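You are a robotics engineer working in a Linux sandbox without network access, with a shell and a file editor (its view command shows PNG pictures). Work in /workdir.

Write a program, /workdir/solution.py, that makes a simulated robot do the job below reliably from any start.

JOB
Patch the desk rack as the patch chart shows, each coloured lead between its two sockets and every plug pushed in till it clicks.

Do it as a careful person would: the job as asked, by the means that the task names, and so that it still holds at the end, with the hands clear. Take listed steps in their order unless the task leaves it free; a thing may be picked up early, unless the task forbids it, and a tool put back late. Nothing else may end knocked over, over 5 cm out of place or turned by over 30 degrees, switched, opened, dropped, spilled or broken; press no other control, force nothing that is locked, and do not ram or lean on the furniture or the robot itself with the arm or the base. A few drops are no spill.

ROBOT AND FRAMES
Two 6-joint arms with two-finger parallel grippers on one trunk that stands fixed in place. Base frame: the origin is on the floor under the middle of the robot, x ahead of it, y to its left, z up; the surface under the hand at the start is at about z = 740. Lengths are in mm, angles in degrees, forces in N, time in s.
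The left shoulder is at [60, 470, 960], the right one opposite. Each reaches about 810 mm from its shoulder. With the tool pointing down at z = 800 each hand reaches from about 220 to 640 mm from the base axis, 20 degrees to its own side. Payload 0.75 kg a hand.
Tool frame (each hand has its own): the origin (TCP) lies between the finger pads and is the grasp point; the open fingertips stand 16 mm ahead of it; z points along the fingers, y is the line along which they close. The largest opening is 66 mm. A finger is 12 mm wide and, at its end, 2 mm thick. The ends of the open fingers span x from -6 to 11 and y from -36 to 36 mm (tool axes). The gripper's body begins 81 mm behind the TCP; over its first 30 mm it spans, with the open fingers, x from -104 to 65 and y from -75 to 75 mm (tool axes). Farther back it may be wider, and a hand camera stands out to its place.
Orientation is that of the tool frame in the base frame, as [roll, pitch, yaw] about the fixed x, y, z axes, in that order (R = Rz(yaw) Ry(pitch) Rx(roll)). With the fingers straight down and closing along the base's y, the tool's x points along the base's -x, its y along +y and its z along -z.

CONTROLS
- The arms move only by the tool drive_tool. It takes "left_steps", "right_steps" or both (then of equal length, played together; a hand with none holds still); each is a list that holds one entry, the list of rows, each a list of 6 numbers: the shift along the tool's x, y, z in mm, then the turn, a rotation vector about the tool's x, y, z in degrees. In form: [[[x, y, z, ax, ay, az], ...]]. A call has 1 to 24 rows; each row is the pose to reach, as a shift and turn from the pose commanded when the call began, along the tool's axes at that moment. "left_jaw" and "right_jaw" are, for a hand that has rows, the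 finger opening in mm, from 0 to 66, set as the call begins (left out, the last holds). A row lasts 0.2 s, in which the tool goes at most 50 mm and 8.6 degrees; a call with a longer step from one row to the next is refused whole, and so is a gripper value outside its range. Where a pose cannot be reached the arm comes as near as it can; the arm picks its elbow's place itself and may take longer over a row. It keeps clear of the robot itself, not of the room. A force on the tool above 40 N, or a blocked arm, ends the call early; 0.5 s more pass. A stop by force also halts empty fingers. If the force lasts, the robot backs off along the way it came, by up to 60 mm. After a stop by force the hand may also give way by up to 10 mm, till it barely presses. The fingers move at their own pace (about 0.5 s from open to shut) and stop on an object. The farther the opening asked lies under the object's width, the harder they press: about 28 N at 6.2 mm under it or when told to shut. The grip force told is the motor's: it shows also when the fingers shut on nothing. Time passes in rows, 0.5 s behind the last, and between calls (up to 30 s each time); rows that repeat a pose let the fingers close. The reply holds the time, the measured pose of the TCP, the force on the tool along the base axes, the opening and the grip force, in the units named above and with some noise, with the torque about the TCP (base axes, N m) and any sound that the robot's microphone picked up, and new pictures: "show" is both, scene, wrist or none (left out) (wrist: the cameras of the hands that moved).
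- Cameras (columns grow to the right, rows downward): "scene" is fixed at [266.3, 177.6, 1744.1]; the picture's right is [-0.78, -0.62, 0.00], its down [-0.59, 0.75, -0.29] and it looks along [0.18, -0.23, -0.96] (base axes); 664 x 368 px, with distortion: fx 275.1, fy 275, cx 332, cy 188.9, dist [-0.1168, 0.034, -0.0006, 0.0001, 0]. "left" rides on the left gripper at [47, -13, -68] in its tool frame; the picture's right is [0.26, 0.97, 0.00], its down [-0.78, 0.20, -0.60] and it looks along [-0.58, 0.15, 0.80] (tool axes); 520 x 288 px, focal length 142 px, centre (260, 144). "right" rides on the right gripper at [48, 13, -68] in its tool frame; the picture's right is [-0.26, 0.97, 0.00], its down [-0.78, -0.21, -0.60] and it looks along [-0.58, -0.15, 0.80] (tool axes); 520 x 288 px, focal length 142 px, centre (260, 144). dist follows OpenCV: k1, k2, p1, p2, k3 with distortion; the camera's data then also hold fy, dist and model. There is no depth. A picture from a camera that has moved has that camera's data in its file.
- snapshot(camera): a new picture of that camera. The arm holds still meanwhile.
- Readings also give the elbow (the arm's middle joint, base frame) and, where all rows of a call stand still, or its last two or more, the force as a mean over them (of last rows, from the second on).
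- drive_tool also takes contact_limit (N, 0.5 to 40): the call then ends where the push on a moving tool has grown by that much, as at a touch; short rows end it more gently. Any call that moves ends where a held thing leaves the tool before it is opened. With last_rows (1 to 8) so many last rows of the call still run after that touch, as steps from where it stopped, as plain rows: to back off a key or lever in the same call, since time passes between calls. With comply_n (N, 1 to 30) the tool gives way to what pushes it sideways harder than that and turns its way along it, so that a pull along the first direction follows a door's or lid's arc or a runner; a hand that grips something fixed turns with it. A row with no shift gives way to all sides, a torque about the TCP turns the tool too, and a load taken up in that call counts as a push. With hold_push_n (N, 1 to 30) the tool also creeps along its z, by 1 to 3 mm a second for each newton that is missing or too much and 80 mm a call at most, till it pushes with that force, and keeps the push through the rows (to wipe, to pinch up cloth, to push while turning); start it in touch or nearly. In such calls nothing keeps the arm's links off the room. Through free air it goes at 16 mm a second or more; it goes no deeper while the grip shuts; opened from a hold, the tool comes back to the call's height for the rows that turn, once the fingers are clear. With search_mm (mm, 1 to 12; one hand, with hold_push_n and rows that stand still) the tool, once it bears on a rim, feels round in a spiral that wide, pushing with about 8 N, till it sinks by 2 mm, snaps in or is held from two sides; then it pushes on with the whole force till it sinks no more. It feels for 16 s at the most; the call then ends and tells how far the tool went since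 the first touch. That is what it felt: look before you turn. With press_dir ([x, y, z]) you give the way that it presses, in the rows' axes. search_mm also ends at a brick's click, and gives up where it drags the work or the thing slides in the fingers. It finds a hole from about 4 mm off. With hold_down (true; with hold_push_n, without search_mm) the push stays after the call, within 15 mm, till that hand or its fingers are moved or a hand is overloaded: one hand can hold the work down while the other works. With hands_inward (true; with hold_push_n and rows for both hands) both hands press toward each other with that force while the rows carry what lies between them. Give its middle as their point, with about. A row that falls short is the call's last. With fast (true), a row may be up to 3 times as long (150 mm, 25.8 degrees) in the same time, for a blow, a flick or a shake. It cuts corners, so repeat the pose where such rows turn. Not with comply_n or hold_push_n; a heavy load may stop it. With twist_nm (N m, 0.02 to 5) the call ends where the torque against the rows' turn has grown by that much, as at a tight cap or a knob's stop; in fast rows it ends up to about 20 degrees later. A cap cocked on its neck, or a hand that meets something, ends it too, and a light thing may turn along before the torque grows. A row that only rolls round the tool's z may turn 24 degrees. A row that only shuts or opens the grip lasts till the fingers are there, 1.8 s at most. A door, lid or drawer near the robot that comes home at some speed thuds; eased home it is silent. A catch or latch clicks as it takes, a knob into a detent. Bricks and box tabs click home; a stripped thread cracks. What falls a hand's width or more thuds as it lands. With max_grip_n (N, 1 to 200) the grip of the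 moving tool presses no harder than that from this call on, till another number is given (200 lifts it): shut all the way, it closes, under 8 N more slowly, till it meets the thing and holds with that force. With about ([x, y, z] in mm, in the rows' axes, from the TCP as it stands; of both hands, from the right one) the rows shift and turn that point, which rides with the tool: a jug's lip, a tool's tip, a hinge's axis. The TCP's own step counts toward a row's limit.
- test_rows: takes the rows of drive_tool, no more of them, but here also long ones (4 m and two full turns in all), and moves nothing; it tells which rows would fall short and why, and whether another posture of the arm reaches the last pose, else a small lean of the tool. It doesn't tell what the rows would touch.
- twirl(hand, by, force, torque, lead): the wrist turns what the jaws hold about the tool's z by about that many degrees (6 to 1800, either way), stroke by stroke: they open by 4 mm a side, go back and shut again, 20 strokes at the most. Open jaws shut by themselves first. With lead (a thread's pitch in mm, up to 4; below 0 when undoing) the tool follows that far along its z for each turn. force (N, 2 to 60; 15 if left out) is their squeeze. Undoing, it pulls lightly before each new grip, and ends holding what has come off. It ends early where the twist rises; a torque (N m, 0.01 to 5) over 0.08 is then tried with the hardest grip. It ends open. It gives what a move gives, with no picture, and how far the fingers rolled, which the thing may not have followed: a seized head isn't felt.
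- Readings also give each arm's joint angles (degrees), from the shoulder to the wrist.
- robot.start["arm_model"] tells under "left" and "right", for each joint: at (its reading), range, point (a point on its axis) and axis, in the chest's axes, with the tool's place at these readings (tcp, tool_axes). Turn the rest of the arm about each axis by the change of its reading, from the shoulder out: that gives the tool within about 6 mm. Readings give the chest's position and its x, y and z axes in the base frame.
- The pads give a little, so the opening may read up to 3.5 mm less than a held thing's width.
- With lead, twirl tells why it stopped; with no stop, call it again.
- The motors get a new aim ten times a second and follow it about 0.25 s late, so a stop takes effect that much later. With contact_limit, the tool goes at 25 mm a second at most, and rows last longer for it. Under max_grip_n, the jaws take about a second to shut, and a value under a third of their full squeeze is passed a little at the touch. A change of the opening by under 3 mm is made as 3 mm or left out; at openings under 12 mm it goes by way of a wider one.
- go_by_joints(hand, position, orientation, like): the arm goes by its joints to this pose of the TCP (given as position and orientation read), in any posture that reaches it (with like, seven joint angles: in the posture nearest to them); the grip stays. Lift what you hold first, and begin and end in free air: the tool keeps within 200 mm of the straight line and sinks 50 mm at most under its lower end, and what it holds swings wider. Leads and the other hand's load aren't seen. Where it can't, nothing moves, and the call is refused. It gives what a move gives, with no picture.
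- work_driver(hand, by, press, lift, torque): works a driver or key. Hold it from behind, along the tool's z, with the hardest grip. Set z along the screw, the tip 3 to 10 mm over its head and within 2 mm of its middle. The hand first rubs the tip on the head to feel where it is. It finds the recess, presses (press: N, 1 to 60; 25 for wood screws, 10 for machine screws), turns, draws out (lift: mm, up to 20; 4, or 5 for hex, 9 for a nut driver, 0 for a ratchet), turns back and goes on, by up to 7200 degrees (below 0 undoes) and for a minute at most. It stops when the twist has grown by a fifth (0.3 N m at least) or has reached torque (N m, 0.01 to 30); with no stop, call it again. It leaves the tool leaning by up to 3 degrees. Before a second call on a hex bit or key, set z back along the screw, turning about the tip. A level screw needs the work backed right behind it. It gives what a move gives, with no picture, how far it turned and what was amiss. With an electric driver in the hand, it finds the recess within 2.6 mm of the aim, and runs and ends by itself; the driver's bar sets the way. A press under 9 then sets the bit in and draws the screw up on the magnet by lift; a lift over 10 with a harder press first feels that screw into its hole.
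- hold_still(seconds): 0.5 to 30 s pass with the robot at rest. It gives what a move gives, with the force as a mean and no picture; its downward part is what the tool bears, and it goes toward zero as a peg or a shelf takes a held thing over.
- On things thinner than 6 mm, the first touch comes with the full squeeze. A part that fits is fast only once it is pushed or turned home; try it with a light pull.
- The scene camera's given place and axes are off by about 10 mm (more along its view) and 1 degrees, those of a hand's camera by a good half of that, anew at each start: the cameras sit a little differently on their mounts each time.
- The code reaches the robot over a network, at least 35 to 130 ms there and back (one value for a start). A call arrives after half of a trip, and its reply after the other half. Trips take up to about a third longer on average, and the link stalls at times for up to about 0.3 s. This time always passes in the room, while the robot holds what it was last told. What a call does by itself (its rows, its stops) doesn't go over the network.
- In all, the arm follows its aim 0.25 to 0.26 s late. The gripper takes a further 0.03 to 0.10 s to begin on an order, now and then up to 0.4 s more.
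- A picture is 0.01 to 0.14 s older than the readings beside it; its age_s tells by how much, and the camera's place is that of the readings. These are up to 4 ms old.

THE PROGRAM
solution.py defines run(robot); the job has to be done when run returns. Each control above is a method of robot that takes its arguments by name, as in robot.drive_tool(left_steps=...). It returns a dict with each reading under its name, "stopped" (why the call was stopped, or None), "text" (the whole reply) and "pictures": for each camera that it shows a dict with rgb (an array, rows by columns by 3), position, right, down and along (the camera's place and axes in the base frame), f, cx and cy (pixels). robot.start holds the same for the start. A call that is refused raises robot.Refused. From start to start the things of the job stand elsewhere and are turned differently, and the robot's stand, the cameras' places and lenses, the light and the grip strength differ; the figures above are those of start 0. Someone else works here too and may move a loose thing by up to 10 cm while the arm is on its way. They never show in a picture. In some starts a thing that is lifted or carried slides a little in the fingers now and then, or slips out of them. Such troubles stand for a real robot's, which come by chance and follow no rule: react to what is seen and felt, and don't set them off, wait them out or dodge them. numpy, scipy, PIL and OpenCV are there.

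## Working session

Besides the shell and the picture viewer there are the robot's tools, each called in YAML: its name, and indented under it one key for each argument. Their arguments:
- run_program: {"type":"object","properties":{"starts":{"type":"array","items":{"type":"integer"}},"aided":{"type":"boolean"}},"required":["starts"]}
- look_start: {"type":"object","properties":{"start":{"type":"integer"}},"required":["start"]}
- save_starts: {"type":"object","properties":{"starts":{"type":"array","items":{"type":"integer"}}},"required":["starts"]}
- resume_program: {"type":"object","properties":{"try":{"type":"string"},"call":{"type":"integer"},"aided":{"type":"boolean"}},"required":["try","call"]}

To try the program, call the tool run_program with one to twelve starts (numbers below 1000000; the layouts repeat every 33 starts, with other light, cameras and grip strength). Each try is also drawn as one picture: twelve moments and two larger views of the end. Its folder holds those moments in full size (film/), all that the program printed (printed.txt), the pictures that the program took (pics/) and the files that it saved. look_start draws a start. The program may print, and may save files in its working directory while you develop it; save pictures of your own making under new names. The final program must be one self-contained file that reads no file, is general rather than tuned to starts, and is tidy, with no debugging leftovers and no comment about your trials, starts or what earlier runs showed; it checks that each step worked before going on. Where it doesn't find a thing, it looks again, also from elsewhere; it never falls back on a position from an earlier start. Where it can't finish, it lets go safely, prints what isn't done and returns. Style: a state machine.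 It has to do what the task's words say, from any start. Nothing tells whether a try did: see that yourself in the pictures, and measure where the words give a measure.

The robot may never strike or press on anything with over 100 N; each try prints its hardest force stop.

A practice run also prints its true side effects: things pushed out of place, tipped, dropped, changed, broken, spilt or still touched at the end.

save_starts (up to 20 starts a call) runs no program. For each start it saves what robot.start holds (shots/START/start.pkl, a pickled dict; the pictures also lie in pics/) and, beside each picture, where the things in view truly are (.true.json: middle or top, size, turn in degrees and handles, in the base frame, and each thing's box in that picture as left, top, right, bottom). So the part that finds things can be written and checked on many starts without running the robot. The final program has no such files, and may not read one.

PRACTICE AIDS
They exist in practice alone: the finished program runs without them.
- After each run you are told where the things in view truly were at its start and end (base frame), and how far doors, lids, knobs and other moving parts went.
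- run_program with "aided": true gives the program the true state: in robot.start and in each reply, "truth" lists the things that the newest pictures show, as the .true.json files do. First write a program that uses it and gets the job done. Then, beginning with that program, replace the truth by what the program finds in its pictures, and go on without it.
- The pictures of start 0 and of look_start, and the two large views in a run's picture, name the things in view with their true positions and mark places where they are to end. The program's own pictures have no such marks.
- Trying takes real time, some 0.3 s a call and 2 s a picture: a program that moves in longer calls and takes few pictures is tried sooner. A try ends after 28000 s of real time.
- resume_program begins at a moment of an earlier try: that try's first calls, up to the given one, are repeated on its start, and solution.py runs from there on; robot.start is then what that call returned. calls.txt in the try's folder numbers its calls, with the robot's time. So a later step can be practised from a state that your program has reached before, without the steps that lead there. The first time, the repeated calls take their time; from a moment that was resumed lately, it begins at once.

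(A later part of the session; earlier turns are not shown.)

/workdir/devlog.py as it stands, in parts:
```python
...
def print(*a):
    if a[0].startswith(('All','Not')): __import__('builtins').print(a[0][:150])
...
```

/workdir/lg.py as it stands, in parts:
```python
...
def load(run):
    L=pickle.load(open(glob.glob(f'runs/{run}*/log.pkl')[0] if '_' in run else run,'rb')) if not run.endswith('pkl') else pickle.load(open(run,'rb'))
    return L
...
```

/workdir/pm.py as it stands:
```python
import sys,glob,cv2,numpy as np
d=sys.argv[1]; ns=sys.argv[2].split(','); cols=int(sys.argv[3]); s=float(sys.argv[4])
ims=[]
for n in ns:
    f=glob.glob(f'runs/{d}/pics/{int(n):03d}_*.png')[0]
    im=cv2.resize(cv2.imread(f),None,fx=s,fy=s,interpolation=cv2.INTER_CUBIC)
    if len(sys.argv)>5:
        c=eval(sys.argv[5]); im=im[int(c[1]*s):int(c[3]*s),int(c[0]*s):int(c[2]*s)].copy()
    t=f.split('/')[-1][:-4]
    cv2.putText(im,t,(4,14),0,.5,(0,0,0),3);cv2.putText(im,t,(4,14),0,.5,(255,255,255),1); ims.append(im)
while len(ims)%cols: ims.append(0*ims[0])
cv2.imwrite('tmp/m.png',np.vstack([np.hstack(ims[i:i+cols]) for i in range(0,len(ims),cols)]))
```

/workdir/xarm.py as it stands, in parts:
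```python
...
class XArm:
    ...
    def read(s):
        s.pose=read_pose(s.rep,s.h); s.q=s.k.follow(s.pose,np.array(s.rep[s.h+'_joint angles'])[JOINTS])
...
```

```bash
cd /workdir && cat > dw.py <<'E'
import pickle,glob,re
for f in sorted(glob.glob('runs/0[12]*/dev.txt')):
    t=open(f).read()
    if 'DRAG' not in t: continue
    try: L=pickle.load(open(f.replace('dev.txt','log.pkl'),'rb'))
    except Exception as e: continue
    prev=None; out=[]
    for e in L:
        if e['kind']=='take' and e['state']=='drag':
            out.append(e['rep'][e['h']+'_gripper_width'])
        elif e['kind']=='take' and out:
            print(f[5:-8],out); out=[]
    del L
E
python dw.py; cat src/i_arm.py
```

```text
011_start1 [4.6]
011_start1 [5.1]
011_start17 [4.1]
011_start17 [4.1]
011_start19 [6.1]
012_start0 [66.0, 23.8, 23.8, 4.8, 4.8]
012_start0 [65.6, 23.5, 24.1, 5.1, 5.1]
012_start0 [66.0, 24.1]
012_start0 [66.0, 23.8, 23.8, 4.8, 4.8]
012_start0 [66.0, 24.1]
012_start0 [66.0, 24.1]
012_start0 [66.0, 24.1]
012_start0 [66.0, 24.5]
012_start0 [66.0, 24.1]
012_start0 [65.6, 23.8, 23.8, 3.7, 3.7]
012_start0 [65.6, 23.8, 24.5, 3.1, 3.1]
012_start0 [65.6, 65.6, 24.5, 24.5, 24.5, 3.7, 3.7]
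012_start1 [66.0, 24.4, 25.3, 5.1, 5.1]
012_start1 [66.0, 24.2]
012_start1 [66.0, 23.7]
012_start1 [65.8, 24.2]
012_start1 [65.5, 23.7]
012_start1 [66.0, 24.4]
012_start1 [66.0, 23.7, 23.5, 4.8, 4.8]
012_start1 [66.0, 24.6]
012_start1 [65.8, 24.4, 24.4, 3.9, 3.9]
012_start1 [65.5, 23.9, 23.5, 3.9, 3.9]
012_start17 [65.9, 24.1, 24.1, 4.8, 4.8]
012_start17 [65.9, 24.1]
012_start17 [65.9, 24.1, 24.4, 5.2, 5.2]
012_start17 [65.9, 24.1, 24.1, 4.4, 4.4]
012_start17 [65.9, 24.1]
012_start17 [65.5, 23.7]
012_start17 [65.9, 23.7]
012_start17 [65.9, 24.1]
012_start17 [65.9, 24.4]
012_start19 [65.9, 23.8]
012_start19 [65.9, 23.6]
012_start19 [65.9, 23.8]
012_start19 [66.1, 24.3]
012_start19 [65.7, 24.5]
012_start19 [65.5, 23.8, 23.6, 3.4, 3.4]
012_start19 [66.1, 24.3, 24.3, 24.3, 3.8, 3.8]
012_start19 [66.1, 23.8, 23.8, 5.0, 5.0]
012_start19 [65.5, 23.6, 23.4, 4.9, 4.9]
012_start19 [65.5, 24.3, 24.1, 4.3, 4.3]
012_start19 [66.1, 23.8, 23.8, 24.1, 4.0, 4.0]
012_start32 [66.0, 23.5, 23.5, 4.8, 4.8]
012_start32 [66.0, 24.2, 24.2, 4.1, 4.1]
012_start32 [66.0, 24.2, 24.2, 4.6, 4.6]
012_start32 [66.0, 24.0, 23.5, 4.8, 4.8]
012_start32 [66.0, 24.2, 24.2, 24.2]
012_start32 [66.0, 24.2, 24.2, 24.2]
012_start32 [66.0, 24.0]
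012_start32 [65.8, 24.0, 24.0, 24.0]
012_start32 [66.0, 24.0, 24.0, 24.0]
012_start7 [65.3, 24.1, 24.1, 4.6, 4.6]
012_start7 [66.0, 23.8, 23.8, 23.8]
012_start7 [66.0, 24.1, 24.1, 24.1]
012_start7 [66.0, 23.8, 23.8, 23.8]
012_start7 [66.0, 23.8, 23.8, 23.8]
012_start7 [66.0, 23.8, 23.8, 5.0, 5.0]
012_start7 [66.0, 24.1, 24.1, 5.0, 5.0]
012_start7 [66.0, 24.1, 24.1, 5.0, 5.0]
012_start7 [66.0, 23.8]
012_start7 [66.0, 23.8]
012_start9 [66.0, 24.2, 24.5, 4.8, 4.8]
012_start9 [66.0, 24.2]
012_start9 [66.0, 24.0]
012_start9 [66.0, 24.5]
012_start9 [66.0, 24.5]
012_start9 [65.5, 23.5]
012_start9 [66.0, 24.0, 24.0, 4.6, 4.6]
012_start9 [66.0, 23.8, 23.8, 0.0]
012_start9 [65.5, 24.0, 24.0, 24.0, 0.0]
012_start9 [66.0, 24.2, 24.0, 0.0]
012_start9 [66.0, 24.2, 24.5, 3.8, 3.8]
012_start9 [66.0, 24.0, 24.0, 24.0, 0.0]
014_start0 [66.0, 24.1, 24.1, 5.1, 5.1]
014_start0 [66.0, 23.8, 23.8, 5.1, 5.1]
014_start13 [66.0, 24.0, 23.5, 0.0]
014_start13 [66.0, 24.0, 24.0, 4.5, 4.5]
014_start29 [65.8, 24.0, 23.8, 4.8, 4.8]
014_start31 [66.0, 23.9, 23.9, 4.2, 4.2]
014_start4 [65.9, 23.8, 23.8, 24.2, 2.7, 2.7]
014_start4 [65.9, 24.1, 24.1, 4.6, 4.6]
014_start4 [65.8, 23.7, 23.7, 4.8, 4.8]
014_start4 [65.8, 23.9, 23.8, 4.8, 4.8]
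015_start11 [66.0, 24.2, 24.2, 24.6, 4.2, 4.2]
015_start12 [66.1, 23.9, 23.9]
015_start12 [65.7, 23.9]
015_start12 [65.7, 23.6, 23.6]
015_start12 [65.7, 23.9]
015_start15 [65.4]
015_start15 [66.1, 24.3, 24.3, 8.4]
015_start15 [66.1, 66.1, 23.9, 22.8, 22.0, 0.0]
015_start16 [66.0, 23.8, 24.1, 5.0, 5.0]
015_start16 [66.0, 23.6, 23.6, 5.0, 5.0]
015_start17 [65.9, 24.1, 24.1, 5.2, 5.2]
015_start17 [65.9, 24.1, 24.1, 4.8, 4.8]
015_start5 [65.5, 24.3, 24.3, 4.9, 4.9]
015_start8 [65.6, 23.8, 23.8, 4.8, 4.8]
016_start13 [66.0, 23.8, 23.8, 3.8, 4.0]
016_start19 [66.1, 23.8, 23.8, 4.7, 4.7]
016_start25 [66.0, 23.6, 23.6, 5.0, 5.0]
016_start30 [65.9, 24.2, 24.3, 5.1, 5.3]
016_start30 [65.9, 24.3, 24.3, 5.4, 5.4]
016_start30 [65.9, 65.9, 24.3, 24.3, 5.4, 5.4]
018_start13 [66.0, 24.0, 23.8, 3.0, 0.0]
018_start13 [66.0, 24.2, 24.0, 4.8, 4.8]
018_start8 [66.0, 24.1, 24.1, 4.8, 4.8]
019_start14 [66.1, 23.9, 23.9, 4.2, 4.2]
019_start19 [66.1, 66.1, 24.1, 24.1, 0.4]
019_start19 [65.5, 24.5, 24.5, 4.9, 4.9]
021_start44 [65.9, 24.2, 23.4, 4.7, 4.7]
021_start44 [65.9, 24.2, 24.6, 5.1, 5.1]
021_start49 [66.0, 24.0, 23.8, 5.0, 5.0]
022_start46 [65.8, 23.8, 23.8, 4.8, 4.8]
022_start52 [65.9, 23.8, 23.8, 4.8, 4.8]
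022_start52 [65.7, 23.8, 23.5, 4.9, 4.9]
022_start61 [66.0, 24.2, 24.7, 4.7, 4.7]
023_start56 [65.9, 23.9, 23.9, 4.8, 4.8]
023_start56 [66.0, 23.9, 23.9, 6.0, 5.9]
023_start56 [65.5, 23.8, 23.9, 8.4]
023_start56 [66.0, 24.3, 24.4, 7.0, 7.5]
023_start56 [66.0, 24.0, 24.0, 24.1, 4.6, 4.6]
023_start56 [66.0, 24.0, 24.0, 24.0, 4.6, 4.6]
023_start56 [66.0, 24.2, 24.2, 4.8, 4.8]
023_start56 [65.5, 23.6, 23.4, 4.8, 4.8]
024_start83 [66.0, 23.9, 23.9, 4.2, 4.2]
025_start79 [65.5, 65.5, 24.6, 24.6, 24.6, 4.6, 4.6]
027_start409 [65.9, 65.9, 24.0, 24.0, 23.8, 4.3, 4.2]
027_start409 [65.4, 24.3, 24.2, 4.3, 4.5]
027_start512 [65.9]


# ---------------------------------------------------------------- one arm

FRICTION = np.array([0.2, 0.95, 0.4, 0.45, 0.25, 0.45])     # half the band in which a joint sticks, degrees
SAG = np.array([0.0, 0.5, 0.1, 0.0, 0.1, 0.0])              # how far a joint hangs beyond its command, degrees
STIFFNESS = np.array([2.5, 6.0, 6.0, 1.5, 2.5, 0.5])        # N m a degree


class Interrupted(Exception):
    """A move ended before its last row, or there is no way to make it."""


class OutOfReach(Interrupted):
    """The arm fell short of a row."""


class Arm:
    """Moves in the desk frame. The joints stick and sag, so each command leads its aim by a learnt amount."""

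    def __init__(self, robot, hand):
        self.robot, self.hand = robot, hand
        self.kinematics = Kinematics(robot.start, hand)
        self.side = self.kinematics.side
        self.take(robot.start)
        droop = self.q[[1, 2, 4]].sum() - 180.0
        self.command = self.q - np.array([self.q[0] - self.q[5], 0.7 * droop, 0.15 * droop, self.q[3], 0.15 * droop, 0])
        self.bias, self.band = -SAG, FRICTION
        self.mount = self.errors = None
        self.clicked = self.popped = self.sees_rack = False

    def take(self, reply):
        """Keep the readings and pictures of a reply."""
        self.reply = reply
        self.reading = Pose(reply[self.hand + "_position"], Rotation.from_euler(
            "xyz", reply[self.hand + "_orientation"], degrees=True).as_matrix())
        self.q = self.kinematics.follow(self.reading, np.array(reply[self.hand + "_joint angles"])[JOINTS])
        self.width = reply[self.hand + "_gripper_width"]
        self.force = np.array(reply[self.hand + "_ft_force"])
        self.pictures = dict(reply.get("pictures") or {})

    @property
    def tool(self):
        return self.errors.tool(self.q)

    def posture(self, pose):
        """The strain of the best posture for a pose of the tool, and roughly its readings."""
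        ideal = self.errors.base(self.errors.state).inv() @ pose
        best = np.inf, None
        for bent in (1, -1):
            q = self.kinematics.solve(ideal, bent)
            if q is None:
                break
            q -= self.errors.state[Errors.OFFSET]
            best = min(best, (self.kinematics.strain(q), q), key=lambda entry: entry[0])
        return best

    def joints_for(self, pose, q):
        """Readings close to given ones at which the tool truly is at a pose."""
        for _ in range(3):
            q = self.kinematics.follow(self.kinematics.pose(q) @ self.errors.tool(q).inv() @ pose, q)
        return q

    def call(self, control, command, arguments):
        """Use a control that ends at a joint command, unless it is stopped."""
        try:
            self.take(control(**arguments))
        except self.robot.Refused as refusal:
            raise Interrupted(str(refusal))
        self.command = command
        heard = " ".join(line for line in self.reply["text"].splitlines() if "heard" in line)
        self.clicked |= "snap" in heard or "click" in heard
        self.popped |= "pop" in heard
        if self.reply["stopped"] or "out of reach" in self.reply["text"]:
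            self.command, self.bias = self.q, -SAG
            raise Interrupted(self.reply["stopped"]) if self.reply["stopped"] else OutOfReach("out of reach")

    def play(self, commands, jaw=None, show=False):
        """Send joint commands as rows, split where a step is too long for one."""
        path = [self.command]
        for q in commands:
            step = self.kinematics.pose(q).minus(self.kinematics.pose(path[-1]))
            parts = int(max(np.linalg.norm(step[:3]) / 44, np.linalg.norm(step[3:]) / 7.6)) + 1
            path += list(np.linspace(path[-1], q, parts + 1)[1:])
        for first in range(1, len(path), 24):
            part = path[first:first + 24]
            origin = self.kinematics.pose(self.command).inv()
            rows = [(origin @ self.kinematics.pose(q)).minus(Pose(0 * Z)).tolist() for q in part]
            arguments = {self.hand + "_steps": [rows]}
            if jaw is not None:
                arguments[self.hand + "_jaw"] = float(jaw)
            if show and first + 24 >= len(path):
                arguments["show"] = "wrist"
            self.call(self.robot.drive_tool, part[-1], arguments)

    def hop(self, q):
        """Go by the joints alone, which gets past a straight wrist."""
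        pose = self.kinematics.pose(q)
        self.call(self.robot.go_by_joints, q, dict(
            hand=self.hand, position=pose.p.tolist(), like=np.insert(q, 2, 0.0).tolist(),
            orientation=Rotation.from_matrix(pose.R).as_euler("xyz", degrees=True).tolist()))

    def relax(self, jaw=None, rows=3, show=False):
        """Stay put with the motors slack."""
        self.play([self.q + self.bias] * rows, jaw, show)

    def glide(self, path, jaw=None, show=False, learn=True):
        """Go along a joint path with the friction made up for, ease into its end, and leave the motors slack."""
        start, end = self.q, path[-1]
        before = path[-2] if len(path) > 1 else start
        if np.abs(end - before).max() > 1.0:
            path = path[:-1] + [end + share * (before - end) for share in (0.35, 0.1, 0.0)]
        at, way, commands = start, np.zeros(6), []
        for q in path:
            moving = np.abs(q - at) > 0.025
            way, at = np.where(moving, np.sign(q - at), way), np.where(moving, q, at)
            commands.append(q + self.bias + way * self.band)
        self.play(commands + [commands[-1]] * 2 + [end + self.bias], jaw, show)
        if learn:
            short = self.kinematics.least_step(end, self.reading.p, self.kinematics.pose(end).minus(self.reading),
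                                               np.array([1, 1, 1, 3, 3, 3]))
            stuck = (np.abs(self.q - start) < 0.03) & (np.abs(end - start) > 0.04)
            short = (np.clip(short, -0.5, 0.5) + 0.06 * way * stuck) * np.abs(way)
            self.bias = self.bias + 0.45 * short
            self.band = np.clip(self.band + 0.25 * short * way, 0.3 * FRICTION, 2.0 * FRICTION)

    def route(self, start, end, pace=35.0):
        """A joint path on which the TCP goes straight while the wrist's joints turn evenly."""
        a, b = self.kinematics.pose(start).p, self.kinematics.pose(end).p
        count = int(max(np.linalg.norm(b - a) / pace, np.abs(end - start).max() / 7)) + 1
        return [self.kinematics.place(a + (b - a) * t, start + (end - start) * t)
                for t in np.arange(1, count + 1) / count]

    def lines(self, q, poses, pace):
        """A joint path from q on which the tool goes in straight lines through some poses."""
        path = [q]
        for pose in poses:
            origin = self.errors.tool(path[-1])
            step = pose.minus(origin)
            count = int(max(np.linalg.norm(step[:3]), 3 * np.linalg.norm(step[3:])) / pace) + 1
            for t in np.arange(1, count + 1) / count:
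                path.append(self.joints_for(origin.moved(t * step), path[-1]))
        return path[1:]

    def go(self, pose, *onward, work=None, jaw=None, show=False, pace=35.0):
        """Go through free air to a pose and straight on, in the posture that suits the pose of the work to come."""
        q = self.posture(work or pose)[1]
        if q is None:
            raise Interrupted("out of reach")
        q = self.lines(self.joints_for(work or pose, q), [pose], 15.0)[-1]
        rest = [q] * len(onward) + self.lines(q, onward, 9.0)
        try:
            self.glide(self.route(self.q, q, pace) + rest, jaw, show)
        except OutOfReach:
            if abs(self.q[4]) > 12:
                raise
            self.hop(q + self.bias)
            self.glide([q] + rest, jaw, show)

    def slide(self, *poses, rise=0.0, pace=10.0, jaw=None, show=False, learn=True):
        """Go in straight lines through some poses, and then rise with the wrist's joints as they are."""
        path = self.lines(self.q, poses, pace)
        if rise > 0:
            above = self.kinematics.pose(path[-1]).p + rise * Z
            path += self.route(path[-1], self.kinematics.place(above, path[-1]), pace)
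        self.glide(path, jaw, show, learn)

    def settle(self, pose, point, weight, within, tries=4):
        """Nudge the joints till a point of the tool is where the pose has it, each axis counted by its weight."""
        for left in range(tries, -1, -1):
            step = np.r_[pose(point) - self.tool(point), pose.minus(self.tool)[3:]]
            off = np.linalg.norm(step[:3] * weight)
            if off < within or not left:
                return off
            self.glide([self.q + self.kinematics.least_step(self.q, self.reading(point), step, np.r_[weight, 1, 1, 1])])

    def press(self, pose, point, force):
        """Hold a pose while pushing toward the rack through a point of the tool, making up for the joints' give."""
        q = self.joints_for(pose, self.q)
        way = np.sign(self.joints_for(pose.shifted(3 * X), q) - q)
        torque = force * np.degrees(self.kinematics.jacobian(q, self.kinematics.pose(q)(point))[0]) / 1000
        self.play([q + self.bias + way * self.band + torque / STIFFNESS] * 3)

    def picture(self):
        """The hand camera's picture of this moment."""
        if self.hand not in self.pictures:
            self.play([self.command], show=True)
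        return Picture(self.pictures.pop(self.hand))

    def calibrate_mount(self):
        """Find where the camera truly sits from a picture of the open fingers. Returns whether that worked."""
        picture = self.picture()
        self.mount, share = fit_mount(picture, self.reading.inv() @ picture.pose, self.width)
        return share > 0.75

    def look(self):
        """Take a picture, and learn from the rack in it where the hand truly is."""
        picture = self.picture()
        picture.block_fingers(self.mount)
        self.errors.arrive(self.q)
        expected = self.errors.expect(self.q, self.mount)
        seen, after, value, share = track_rack(picture, *expected[:2])
        self.sees_rack = value > 12 and share > 0.2
        if self.sees_rack:
            self.errors.learn(expected, seen, after)
        picture.camera = self.tool @ self.mount
        return picture
```

```bash
cd /workdir && ls runs/026_start1130/pics | grep png | tr '\n' ' ' | sed 's/.png//g; s/_left/l/g; s/_right/r/g'; echo; grep -E "APPROACH|LAY|FAIL|DRAG|BACK|CARRY" runs/027_start1130/dev.txt | cut -c1-150
```

```text
000l 000r 000_scene 007l 009l 010l 012l 013r 015r 016r 018r 019l 021l 022r 024r 025l 027r 028l 030l 031l 032l 035r 037r 038r 039r 042l 044r 045l 047l 051l 053l 062l 063r 064l 066l 068l 070l 079l 080r 081l 083l 085l 087l 095l 096r 098l 100l 102l 104l 105l 106l 108l 120l 123l 124r 125l 127l 129l 131l 139l 140r 141l 143l 145l 147l 148l 149l 150l 162l 164l 165r 166l 168l 170l 172l 179l 181r 182l 183l 186l 188l 189l 191l 192l 197l 198l 199l 214l 216l 217r 218l 219l 222l 224l 225l 226l 227l 236l 238l 240r 241l 242l 245l 247l 248l 249l 251l 263l 265l 266r 267l 269l 271l 273l 274l 275l 276l 285l 287l 289r 290r 291r 294r 296r 303l 304r 306r 307r 310r 312r 319l 320r 321r 323r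 326r 328r 329r 330r 331r 340r 342l 343r 344r 346r 349r 351r 358l 359r 360r 361r 364r 367r 368r 369r 370r 384r 386l 387r 388r 389r 393r 395r 396r 397r 398r 401r 403r 411l 412r 413r 415r 418r 420r 421r 422r 423r 426r 427r 429r 437l 438r 440r 441r 444r 446r 447r 448r 449r 453r 455r 463l 464r 466r 467r 470r 472r 473r 474r 475r 479r 480r 481r 484r 486r 495l 496r 497r 498r 500r 502r 503r 504r 505r 508r 509r 510r 513r 515r 524l 525r 526r 527r 530r 532r 533r 534r 535r 546r 548l 549r 550r 552r 555r 557r 558r 559r 560r 572r 574l 575l 576l 577l 578l 579l 581l 583r 585r 586r 
105.5 APPROACH left white->6 cost 0.00 obs 0.00 behind 42 spot -55 at [-48.89  27.25] yaw 18
  FAIL lift ended early: stopped in row 8 (left hand): the held thing left the tool; the commanded pose is now the measured one
160.6 APPROACH left yellow->3 cost 0.36 obs 0.00 behind 42 spot 354 at [-104.29  307.62] yaw 14
  FAIL lift ended early: stopped in row 8 (left hand): the held thing left the tool; the commanded pose is now the measured one
214.6 APPROACH left white->6 cost 0.00 obs 0.00 behind 42 spot -55 at [-48.54  24.26] yaw 16
261.3 LAY_DOWN 
279.4 APPROACH left yellow->3 cost 0.42 obs 0.00 behind 42 spot 365 at [-103.06  300.73] yaw 12
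326.3 LAY_DOWN 
344.4 APPROACH left red->1 cost 0.68 obs 0.00 behind 42 spot 302 at [-54.04 162.01] yaw -22
389.0 LAY_DOWN 
407.9 APPROACH left yellow->3 cost 0.53 obs 0.00 behind 42 spot 406 at [-37.95 378.45] yaw 16
448.3 LAY_DOWN 
466.3 APPROACH left yellow->3 cost 1.27 obs 0.00 behind 42 spot 356 at [-54.92 228.39] yaw -24
503.4 LAY_DOWN 
522.0 APPROACH left red->2 cost 0.42 obs 0.00 behind 42 spot None at [-63.   105.72] yaw -28
548.3 CARRY 
579.8 APPROACH left white->6 cost 0.01 obs 0.00 behind 42 spot None at [-51.92  75.82] yaw 14
606.1 CARRY 
636.2 APPROACH left yellow->3 cost 0.87 obs 0.00 behind 42 spot None at [-29.71 354.32] yaw 0
659.9 CARRY 
695.6 APPROACH left yellow->4 cost 0.05 obs 0.00 behind 42 spot None at [-66.4  395.52] yaw 44
721.7 CARRY 
734.7 BACK_OUT tip [-1.15 -3.29 -4.58] F [-12.4   5.6   0.2] roll 0
768.3 APPROACH left blue->5 cost 0.58 obs 0.02 behind 49 spot None at [-30.31 -82.15] yaw -6
791.9 CARRY 
821.8 APPROACH right green->7 cost 0.06 obs 0.00 behind 42 spot -281 at [ -80.13 -265.52] yaw -8
843.9 LAY_DOWN 
862.2 APPROACH right green->7 cost 0.07 obs 0.00 behind 42 spot -231 at [ -69.01 -207.62] yaw 7
885.0 LAY_DOWN 
902.7 APPROACH right blue->9 cost 0.20 obs 0.00 behind 42 spot None at [ -46.46 -137.77] yaw -37
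926.0 CARRY 
958.8 APPROACH right white->10 cost 0.41 obs 0.00 behind 57 spot -105 at [ -6.27 -70.63] yaw -8
981.1 LAY_DOWN 
999.4 APPROACH right green->11 cost 0.24 obs 0.00 behind 42 spot None at [ -35.24 -279.48] yaw 2
1020.8 CARRY 
1052.8 APPROACH right green->7 cost 0.27 obs 0.00 behind 42 spot None at [ -26.96 -213.68] yaw 18
1073.2 CARRY 
1110.4 APPROACH right white->10 cost 0.01 obs 0.00 behind 42 spot None at [ -36.41 -130.96] yaw -26
1130.3 CARRY 
1163.3 APPROACH left red->1 cost 0.10 obs 0.00 behind 42 spot None at [-19.76 333.65] yaw 18
1180.5 CARRY 
```

```bash
cd /workdir && python pm.py 026_start1130 387,388,389,393,395,396,397,398,401,403,412,415,418,420,421,422,423,426,427,429,446,449,453,455 4 1.3 "(140,10,400,170)"
```

```text
(no output)
```

View /workdir/tmp/m.png

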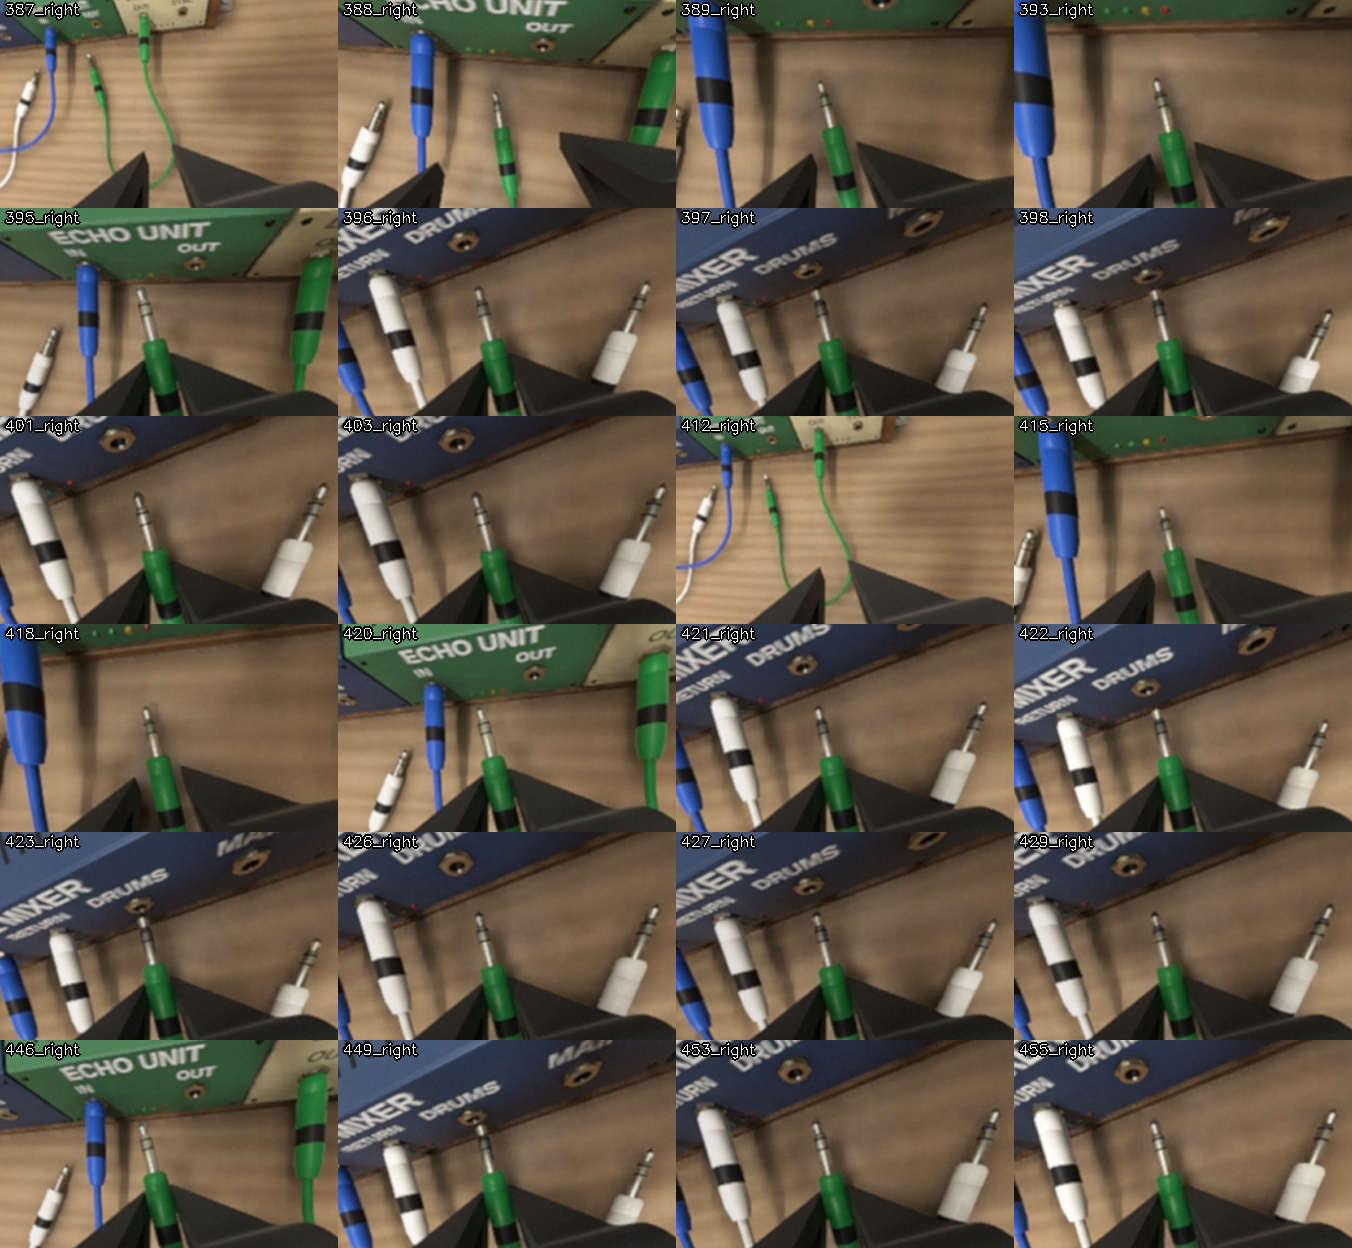

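```bash
cd /workdir && for r in 021 022 023 024 025 027; do for d in runs/${r}_*; do grep -H -E "BACK_OUT|doesn't go" $d/dev.txt | sed 's/runs\///; s/\/dev.txt//' | cut -c1-130; done; done; grep -c " PUSH" runs/02[1-57]_*/dev.txt | awk -F: '{s+=$2} END {print s}'
```

```text
021_start49:405.0 BACK_OUT tip [ 4.65  0.82 -2.8 ] F [-1.   0.  -0.1] roll 26
021_start49:409.0 BACK_OUT tip [-18.14  -1.27  -5.48] F [ 3.   4.7 -2.2] roll 26
021_start49:  FAIL it doesn't go in
021_start49:919.8 BACK_OUT tip [ 1.94 -1.16 -2.79] F [-6.6  3.6  0.8] roll 0
021_start49:936.2 BACK_OUT tip [-0.61 -2.79 -7.77] F [-6.9  0.4 -1.2] roll 0
021_start49:948.1 BACK_OUT tip [-1.06 -3.63 -6.29] F [-11.8   7.6  -1.2] roll 0
022_start41:1079.6 BACK_OUT tip [ 1.5   2.47 -3.91] F [-9.8 -8.3  1.4] roll 10
022_start41:1083.3 BACK_OUT tip [-18.59  -3.16  -4.54] F [ 6.3  7.7 -1.8] roll 10
022_start41:  FAIL it doesn't go in
022_start41:1145.3 BACK_OUT tip [ 1.1   2.34 -6.22] F [-9.1 -8.1 -2.3] roll 10
022_start41:1161.0 BACK_OUT tip [-2.13  5.21 -2.35] F [-8.1 -2.3 -2.7] roll 10
022_start41:1178.2 BACK_OUT tip [ 0.93  2.52 -5.87] F [-4.1  0.6 -0.2] roll 10
022_start44:469.5 BACK_OUT tip [-18.68  -3.7   -3.59] F [-0.6 -0.3  1.4] roll 18
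022_start44:  FAIL it doesn't go in
022_start44:678.8 BACK_OUT tip [ 4.5   0.03 -2.05] F [-4.7 -4.2  0.7] roll 0
022_start44:748.3 BACK_OUT tip [  0.13   0.36 -11.16] F [-11.5  -0.5  -1.8] roll 0
022_start47:149.0 BACK_OUT tip [ 4.52 -0.61 -2.28] F [ 0.  -1.6 -2.8] roll -18
022_start47:633.2 BACK_OUT tip [-1.09  3.14 -3.36] F [-13.5 -10.6  -1.5] roll 0
022_start48:383.4 BACK_OUT tip [ 1.68 -1.17 -1.16] F [-6.6  6.5  0.4] roll 0
022_start48:396.4 BACK_OUT tip [-1.21 -2.59 -5.85] F [-5.1 -1.7 -0.6] roll 0
022_start48:411.0 BACK_OUT tip [ 1.95 -0.95 -7.7 ] F [-4.9  0.8 -3.4] roll 0
022_start48:422.6 BACK_OUT tip [4.86 0.19 1.04] F [-1.3  0.6 -2.4] roll 0
022_start48:435.4 BACK_OUT tip [ 4.41  0.21 -0.57] F [-1.7  3.4 -1.8] roll 0
022_start48:450.0 BACK_OUT tip [-1.1  -6.47 -2.12] F [-7.   3.9 -1.5] roll 0
022_start48:  FAIL it doesn't go in
022_start55:442.4 BACK_OUT tip [-0.91  2.62 -7.41] F [-6.9 -4.1 -0.7] roll 18
022_start60:531.7 BACK_OUT tip [-1.01  3.68 -4.34] F [-8.8 -3.1 -0.4] roll 10
022_start60:665.4 BACK_OUT tip [ 2.16  1.71 -3.03] F [-6.4 -5.2  2.5] roll 26
022_start61:794.1 BACK_OUT tip [ 0.27  2.3  -5.18] F [-10.6  -8.2   1.2] roll 0
022_start61:806.8 BACK_OUT tip [ 4.75 -0.37 -3.04] F [-1.7  0.  -0.5] roll 0
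022_start61:810.8 BACK_OUT tip [-18.61  -2.72  -1.28] F [-1.5 -3.4 -1.7] roll 0
022_start61:  FAIL it doesn't go in
022_start61:962.0 BACK_OUT tip [5.18 0.49 0.98] F [ -9.9 -11.6  -1.5] roll 0
023_start33:463.4 BACK_OUT tip [ 5.16  0.06 -1.55] F [-6.4 -8.3 -1.5] roll 10
023_start34:919.1 BACK_OUT tip [ 8.97  0.57 -2.07] F [-17.2   4.5   3.1] roll 10
023_start34:923.3 BACK_OUT tip [-21.63  -1.    -4.96] F [ 7.   7.  -2.1] roll 10
023_start34:  FAIL it doesn't go in
023_start34:980.8 BACK_OUT tip [ 3.37  0.25 -1.36] F [ -8.4 -11.    0. ] roll 10
023_start34:992.5 BACK_OUT tip [-1.28  4.09 -7.63] F [-7.1 -2.4  0.1] roll 10
023_start34:1005.0 BACK_OUT tip [ 1.48  1.94 -6.07] F [-8.6 -7.6 -1.2] roll 10
023_start34:1020.5 BACK_OUT tip [4.86 0.21 0.23] F [-3.3 -2.2 -1.5] roll 10
023_start34:1024.6 BACK_OUT tip [-17.44  -0.45   1.51] F [ 4.5  4.7 -0.7] roll 10
023_start34:  FAIL it doesn't go in
023_start39:539.6 BACK_OUT tip [ 4.27  1.82 -4.14] F [-3.2 -3.8 -0.6] roll 26
023_start39:543.6 BACK_OUT tip [-19.38  -1.96  -5.56] F [-1.  -2.6 -1.2] roll 26
023_start39:  FAIL it doesn't go in
023_start40:1313.0 BACK_OUT tip [-1.21 -2.58 -6.52] F [-14.2   9.1   2. ] roll 0
023_start40:1502.3 BACK_OUT tip [ 5.15  1.02 -0.05] F [-3.  -2.6 -1.7] roll 10
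023_start54:587.7 BACK_OUT tip [-0.44  0.41 -6.64] F [-16.7   2.    1.8] roll 10
023_start57:740.3 BACK_OUT tip [ 0.84  0.84 -5.17] F [-5.8 -3.8 -1.4] roll 10
023_start57:755.4 BACK_OUT tip [ 1.13  1.58 -6.12] F [-4.6 -2.  -0.1] roll 10
023_start57:765.7 BACK_OUT tip [ 0.97  2.41 -6.02] F [-8.7 -7.1 -0.8] roll 10
023_start59:438.2 BACK_OUT tip [ 1.72 -0.76 -2.86] F [-8.1  4.3  2.1] roll 0
023_start59:451.0 BACK_OUT tip [ 1.7  -0.68 -2.21] F [-5.2  0.9  3. ] roll 0
023_start59:466.4 BACK_OUT tip [-1.23 -3.82 -4.92] F [-11.8   6.    1.4] roll 0
023_start62:371.4 BACK_OUT tip [-1.16 -2.81 -6.12] F [-10.5   2.5   0.5] roll 0
023_start63:443.2 BACK_OUT tip [-0.9  -1.09 -8.2 ] F [-9.4  3.1 -1.6] roll 0
023_start64:214.7 BACK_OUT tip [ 2.12  1.72 -2.13] F [-10.5 -10.5   1.4] roll 26
023_start64:226.1 BACK_OUT tip [ 4.39  0.5  -0.32] F [-5.5 -5.7 -0.4] roll 26
023_start64:229.7 BACK_OUT tip [-18.96  -0.47  -6.76] F [-1.4 -2.4 -1.5] roll 26
023_start64:  FAIL it doesn't go in
023_start64:853.4 BACK_OUT tip [-0.65 -1.36 -7.12] F [-7.8  2.5 -0.7] roll 0
023_start64:869.7 BACK_OUT tip [ 1.83 -1.13 -3.17] F [-12.7   8.8   1.2] roll 0
023_start64:880.7 BACK_OUT tip [ 1.96 -1.56 -8.38] F [-3.  -0.1 -3.3] roll 0
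024_start56:575.0 BACK_OUT tip [-0.75 -0.16 -8.37] F [-3.6 -2.5 -2.3] roll 0
024_start56:642.8 BACK_OUT tip [-1.33 -4.88 -4.37] F [-11.7   6.7   0.2] roll -10
024_start56:658.6 BACK_OUT tip [ 1.47 -3.   -7.15] F [ 1.5 -4.  -1.7] roll -10
024_start56:671.1 BACK_OUT tip [ 1.4  -4.2  -6.96] F [-11.7   9.6  -0.7] roll -10
024_start69:871.5 BACK_OUT tip [-1.45 -1.96 -4.83] F [-11.    7.7   0.5] roll -18
024_start76:355.8 BACK_OUT tip [ 2.08 -1.51 -3.68] F [-5.4  2.3  1.4] roll -18
024_start78:419.3 BACK_OUT tip [ 1.87  1.9  -1.18] F [-8.  -8.   1.6] roll 10
024_start78:422.8 BACK_OUT tip [-19.78  -2.68 -11.94] F [-1.6 -3.8 -2.7] roll 10
024_start78:  FAIL it doesn't go in
024_start78:957.2 BACK_OUT tip [ 4.84 -0.8   0.11] F [-4.1  3.  -0.6] roll 0
024_start78:969.7 BACK_OUT tip [ 4.7  -1.95 -0.24] F [-2.5  2.2 -0.2] roll 0
024_start78:981.3 BACK_OUT tip [-1.57 -2.7  -6.64] F [-11.2   5.5  -0.1] roll 0
024_start78:994.8 BACK_OUT tip [ 4.25 -2.37  1.2 ] F [-3.4  1.7 -3.5] roll 0
024_start78:1004.9 BACK_OUT tip [-1.32 -1.48 -4.29] F [-9.3  2.   1. ] roll 0
025_start91:740.6 BACK_OUT tip [-0.8  -2.1  -6.05] F [-12.4   6.9  -1. ] roll 0
025_start93:493.5 BACK_OUT tip [-1.22  0.34 -5.64] F [-9.7  4.  -0.7] roll 0
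025_start93:922.8 BACK_OUT tip [ 1.58  1.69 -1.62] F [-7.6 -4.9  2.5] roll 0
025_start96:547.8 BACK_OUT tip [ 4.71  0.28 -1.63] F [-0.2  1.  -1.8] roll 10
027_start1130:734.7 BACK_OUT tip [-1.15 -3.29 -4.58] F [-12.4   5.6   0.2] roll 0
543
```

```bash
cd /workdir && cat src/g_kinematics.py src/h_errors.py; cat rp.py; cat tl.py
```

```text
# ---------------------------------------------------------------- the arms' kinematics

JOINTS = [0, 1, 3, 4, 5, 6]
HOPELESS = 100.0        # the cost of what can't be done
GRIPPER_REAR = np.array([(-104, -25, -96), (-104, 25, -96), (-20, -75, -96), (-20, 75, -96)])
FLANGE = np.array([[0.0, 0, 1], [0, 1, 0], [-1, 0, 0]])


def tool_axes(yaw=0.0, lean=30.0, roll=0.0):
    """Fingers down and leaning forward along the heading, the camera on top, rolled about the heading."""
    return rot(yaw * Z) @ rot(roll * X) @ rot(-lean * Y) @ np.diag([1.0, -1, -1])


class Kinematics:
    """A shoulder that turns and nods, an elbow and a three-axis wrist; the right arm mirrors the left."""

    def __init__(self, start, hand):
        model = start["arm_model"][hand]
        chest = Pose(start["chest position"], np.array(start["chest axes"]).T)
        shoulder, elbow, wrist, tcp = chest([model["point"][1], model["point"][3], model["point"][5], model["tcp"]])
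        self.side = 1.0 if hand == "left" else -1.0
        self.mirror = np.diag([1.0, self.side, 1.0])
        self.shoulder = shoulder
        self.upper, self.fore, self.palm = np.linalg.norm([elbow - shoulder, wrist - elbow, tcp - wrist], axis=1)
        self.crook = np.degrees(np.arccos((elbow - shoulder)[2] / self.upper)) - model["at"][1]
        self.low, self.high = np.array(model["range"])[JOINTS].T

    def chain(self, q):
        """The tool's pose, and each joint's axis and a point on it."""
        turn = rot(-q[0] * Z)
        elbow = self.upper * turn @ rot((q[1] + self.crook) * Y) @ Z
        fore = turn @ rot((q[1] + q[2] - 90) * Y)
        wrist = elbow + self.fore * fore[:, 0]
        twist = fore @ rot(-q[3] * X)
        palm = twist @ rot(q[4] * Y)
        tool = self.mirror @ palm @ rot(-q[5] * X) @ FLANGE @ self.mirror
        axes = self.side * np.array([-Z, turn[:, 1], turn[:, 1], -fore[:, 0], twist[:, 1], -palm[:, 0]]) @ self.mirror
        points = np.array([0 * Z, 0 * Z, elbow, wrist, wrist, wrist]) @ self.mirror + self.shoulder
        return Pose(points[-1] + self.palm * tool[:, 2], tool), axes, points

    def pose(self, q):
        return self.chain(q)[0]

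    def jacobian(self, q, point=None):
        """Shift (mm) of a point on the tool and turn (degrees) for each degree of each joint."""
        pose, axes, points = self.chain(q)
        lever = (pose.p if point is None else point) - points
        return np.vstack([np.radians(np.cross(axes, lever)).T, axes.T])

    def solve(self, pose, bent=1):
        """Joint angles for a pose with the wrist bent to the given side, or None if it is out of reach."""
        wrist = self.mirror @ (pose.p - self.palm * pose.R[:, 2] - self.shoulder)
        span = np.linalg.norm(wrist)
        if span >= self.upper + self.fore:
            return None
        at_shoulder = np.degrees(np.arccos((self.upper ** 2 + span ** 2 - self.fore ** 2) / (2 * self.upper * span)))
        bend = np.degrees(np.arccos((span ** 2 - self.upper ** 2 - self.fore ** 2) / (2 * self.upper * self.fore)))
        q = np.array([np.degrees(np.arctan2(-wrist[1], wrist[0])),
                      np.degrees(np.arccos(wrist[2] / span)) - at_shoulder - self.crook, bend + self.crook, 0, 0, 0])
        fore = rot(-q[0] * Z) @ rot((q[1] + q[2] - 90) * Y)
        rest = fore.T @ self.mirror @ pose.R @ self.mirror @ FLANGE.T
        q[3] = -np.degrees(np.arctan2(bent * rest[1, 0], -bent * rest[2, 0]))
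        q[4] = bent * np.degrees(np.arccos(np.clip(rest[0, 0], -1, 1)))
        last = (rot(-q[3] * X) @ rot(q[4] * Y)).T @ rest
        q[5] = -np.degrees(np.arctan2(last[2, 1], last[1, 1]))
        return q

    def strain(self, q):
        """How ill a posture suits fine work: a stretched elbow, a straight or twisted wrist, a joint near its stop,
        a hand against the trunk."""
        bend, twist = q[2] - self.crook, q[3] + q[5]
        x, _, z = (self.pose(q)(GRIPPER_REAR) - self.shoulder).T
        beyond = max(17 - bend, *(self.low + 8 - q), *(q - self.high + 8), -290 - twist, twist + 20,
                     *np.minimum(144 - x, -95 - z))
        if beyond > 0:
            return HOPELESS + beyond
        return (max(40 - bend, 0) / 16) ** 2 + (max(22 - abs(q[4]), 0) / 14) ** 2 + (q[3] / 130) ** 4

    def least_step(self, q, point, step, weight):
        """The smallest change of the joints that about gives a weighted step of the tool at a point."""
        jacobian = self.jacobian(q, point) * weight[:, None]
        return np.linalg.solve(jacobian.T @ jacobian + np.eye(6), jacobian.T @ (step * weight))

    def follow(self, pose, q):
        """Joint angles near q for a pose; close to the straight wrist, it gives up a little orientation."""
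        start, q = np.array(q, float), np.array(q, float)
        weight = np.array([1, 1, 1, 2, 2, 2.0])
        for _ in range(12):
            jacobian = self.jacobian(q) * weight[:, None]
            error = pose.minus(self.pose(q)) * weight
            step = np.linalg.solve(jacobian.T @ jacobian + 2e-3 * np.eye(6), jacobian.T @ error + 2e-3 * (start - q))
            q = np.clip(q + step * min(1.0, 20.0 / (np.abs(step).max() + 1e-9)), self.low + 3, self.high - 3)
            if np.abs(step).max() < 0.005:
                break
        return q

    def place(self, point, q):
        """Joint angles that bring the TCP to a point with the wrist's angles as in q."""
        q = np.array(q, float)
        for _ in range(12):
            jacobian = self.jacobian(q)[:3, :3]
            step = np.linalg.solve(jacobian.T @ jacobian + 0.05 * np.eye(3), jacobian.T @ (point - self.pose(q).p))
            q[:3] += step * min(1.0, 15.0 / (np.abs(step).max() + 1e-9))
            q[2] = max(q[2], self.crook + 8)
            if np.abs(step).max() < 0.005:
                break
        return q



class Errors:
    """What lies between an arm's readings and where its tool is in the desk frame: a Kalman filter.

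    Its state holds the shoulder's misplacement, each joint's offset, sag and passing error, and the
    hand's misplacement on the wrist."""

    BASE, OFFSET, SAG, PASSING, HAND = slice(0, 6), slice(6, 12), slice(12, 18), slice(18, 24), slice(24, 30)
    PASSING_SPREAD = np.array([0.06, 0.06, 0.1, 0.25, 0.15, 0.15])

    def __init__(self, kinematics, origin, spread):
        self.kinematics = kinematics
        self.origin = np.array(origin, float)
        self.state = np.zeros(30)
        self.cover = np.diag(np.r_[[spread] * 3, 0.2, 0.2, 0.2, 1, 1, 1, 3, 3, 3, 0.01, 0.3, 0.3, 0.3, 0.3, 0.3,
                                   self.PASSING_SPREAD, 1, 1, 1, 0.5, 0.5, 0.5] ** 2)
        self.last = None

    def joints(self, q, state):
        """The joints' true angles at these readings."""
        pose, axes, points = self.kinematics.chain(q)
        mass = pose([10, 0, -110])
        lever = np.cross(axes, mass - points)[:, 2] / np.array([1, 400, 300, 100, 100, 100])
        return q + state[self.OFFSET] + state[self.SAG] * lever + state[self.PASSING]

    def base(self, state):
        """The base frame's pose in the desk frame."""
        shoulder = Pose(self.kinematics.shoulder)
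        return shoulder.moved(state[self.BASE]).shifted(-self.origin) @ shoulder.inv()

    def tool(self, q, state=None):
        """The tool's true pose in the desk frame at these readings."""
        state = self.state if state is None else state
        return self.base(state) @ self.kinematics.pose(self.joints(q, state)) @ Pose(0 * Z).moved(state[self.HAND])

    def arrive(self, q):
        """Let the passing errors fade with the way the joints have come."""
        if self.last is not None:
            keep = np.ones(30)
            keep[self.PASSING] = 0.95 * np.exp(-np.linalg.norm(q - self.last) / 60.0)
            self.state *= keep
            self.cover *= np.outer(keep, keep)
            self.cover[self.PASSING, self.PASSING] += np.diag((1 - keep[self.PASSING] ** 2) * self.PASSING_SPREAD ** 2)
        self.last = np.array(q)

    def expect(self, q, mount):
        """The camera's pose, its covariance, and its slope with respect to the state."""
        camera = self.tool(q) @ mount
        slope = np.stack([(self.tool(q, self.state + 0.01 * e) @ mount).minus(camera) * 100 for e in np.eye(30)], 1)
        return camera, slope @ self.cover @ slope.T + np.diag([0.25, 0.25, 0.25, 0.08, 0.08, 0.08]) ** 2, slope

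    def learn(self, expected, seen, after):
        """Take in the camera's pose and covariance as they are after looking at the rack."""
        camera, before, slope = expected
        gain = self.cover @ slope.T @ np.linalg.inv(before)
        self.state = self.state + gain @ seen.minus(camera)
        self.cover = self.cover - gain @ (before - after) @ gain.T
from dev import *
import dev
def load_pic(f):
    d=json.load(open(f[:-4]+'.json')); d['rgb']=cv2.imread(f)[...,::-1].copy(); return d
class FakeRobot:
    def __init__(s,start): s.start=start
import sys,re
n,s,t0,t1=int(sys.argv[1]),sys.argv[2],float(sys.argv[3]),float(sys.argv[4]); pat=sys.argv[5] if len(sys.argv)>5 else '.'; t=0
for l in open('runs/%03d_start%s/dev.txt'%(n,s)):
    if re.match(r'[0-9.]+ [A-Z]',l): t=float(l.split()[0])
    if t0<=t<=t1 and re.search(pat,l) and not re.search(r"\['stops so far[^']*'\]",l): print(re.sub(r'\s+',' ',l).replace('[ ','[').replace(' ]',']').replace('the commanded pose is now the measured one','').replace('(the readings are from after the stop)','')[:190])
```

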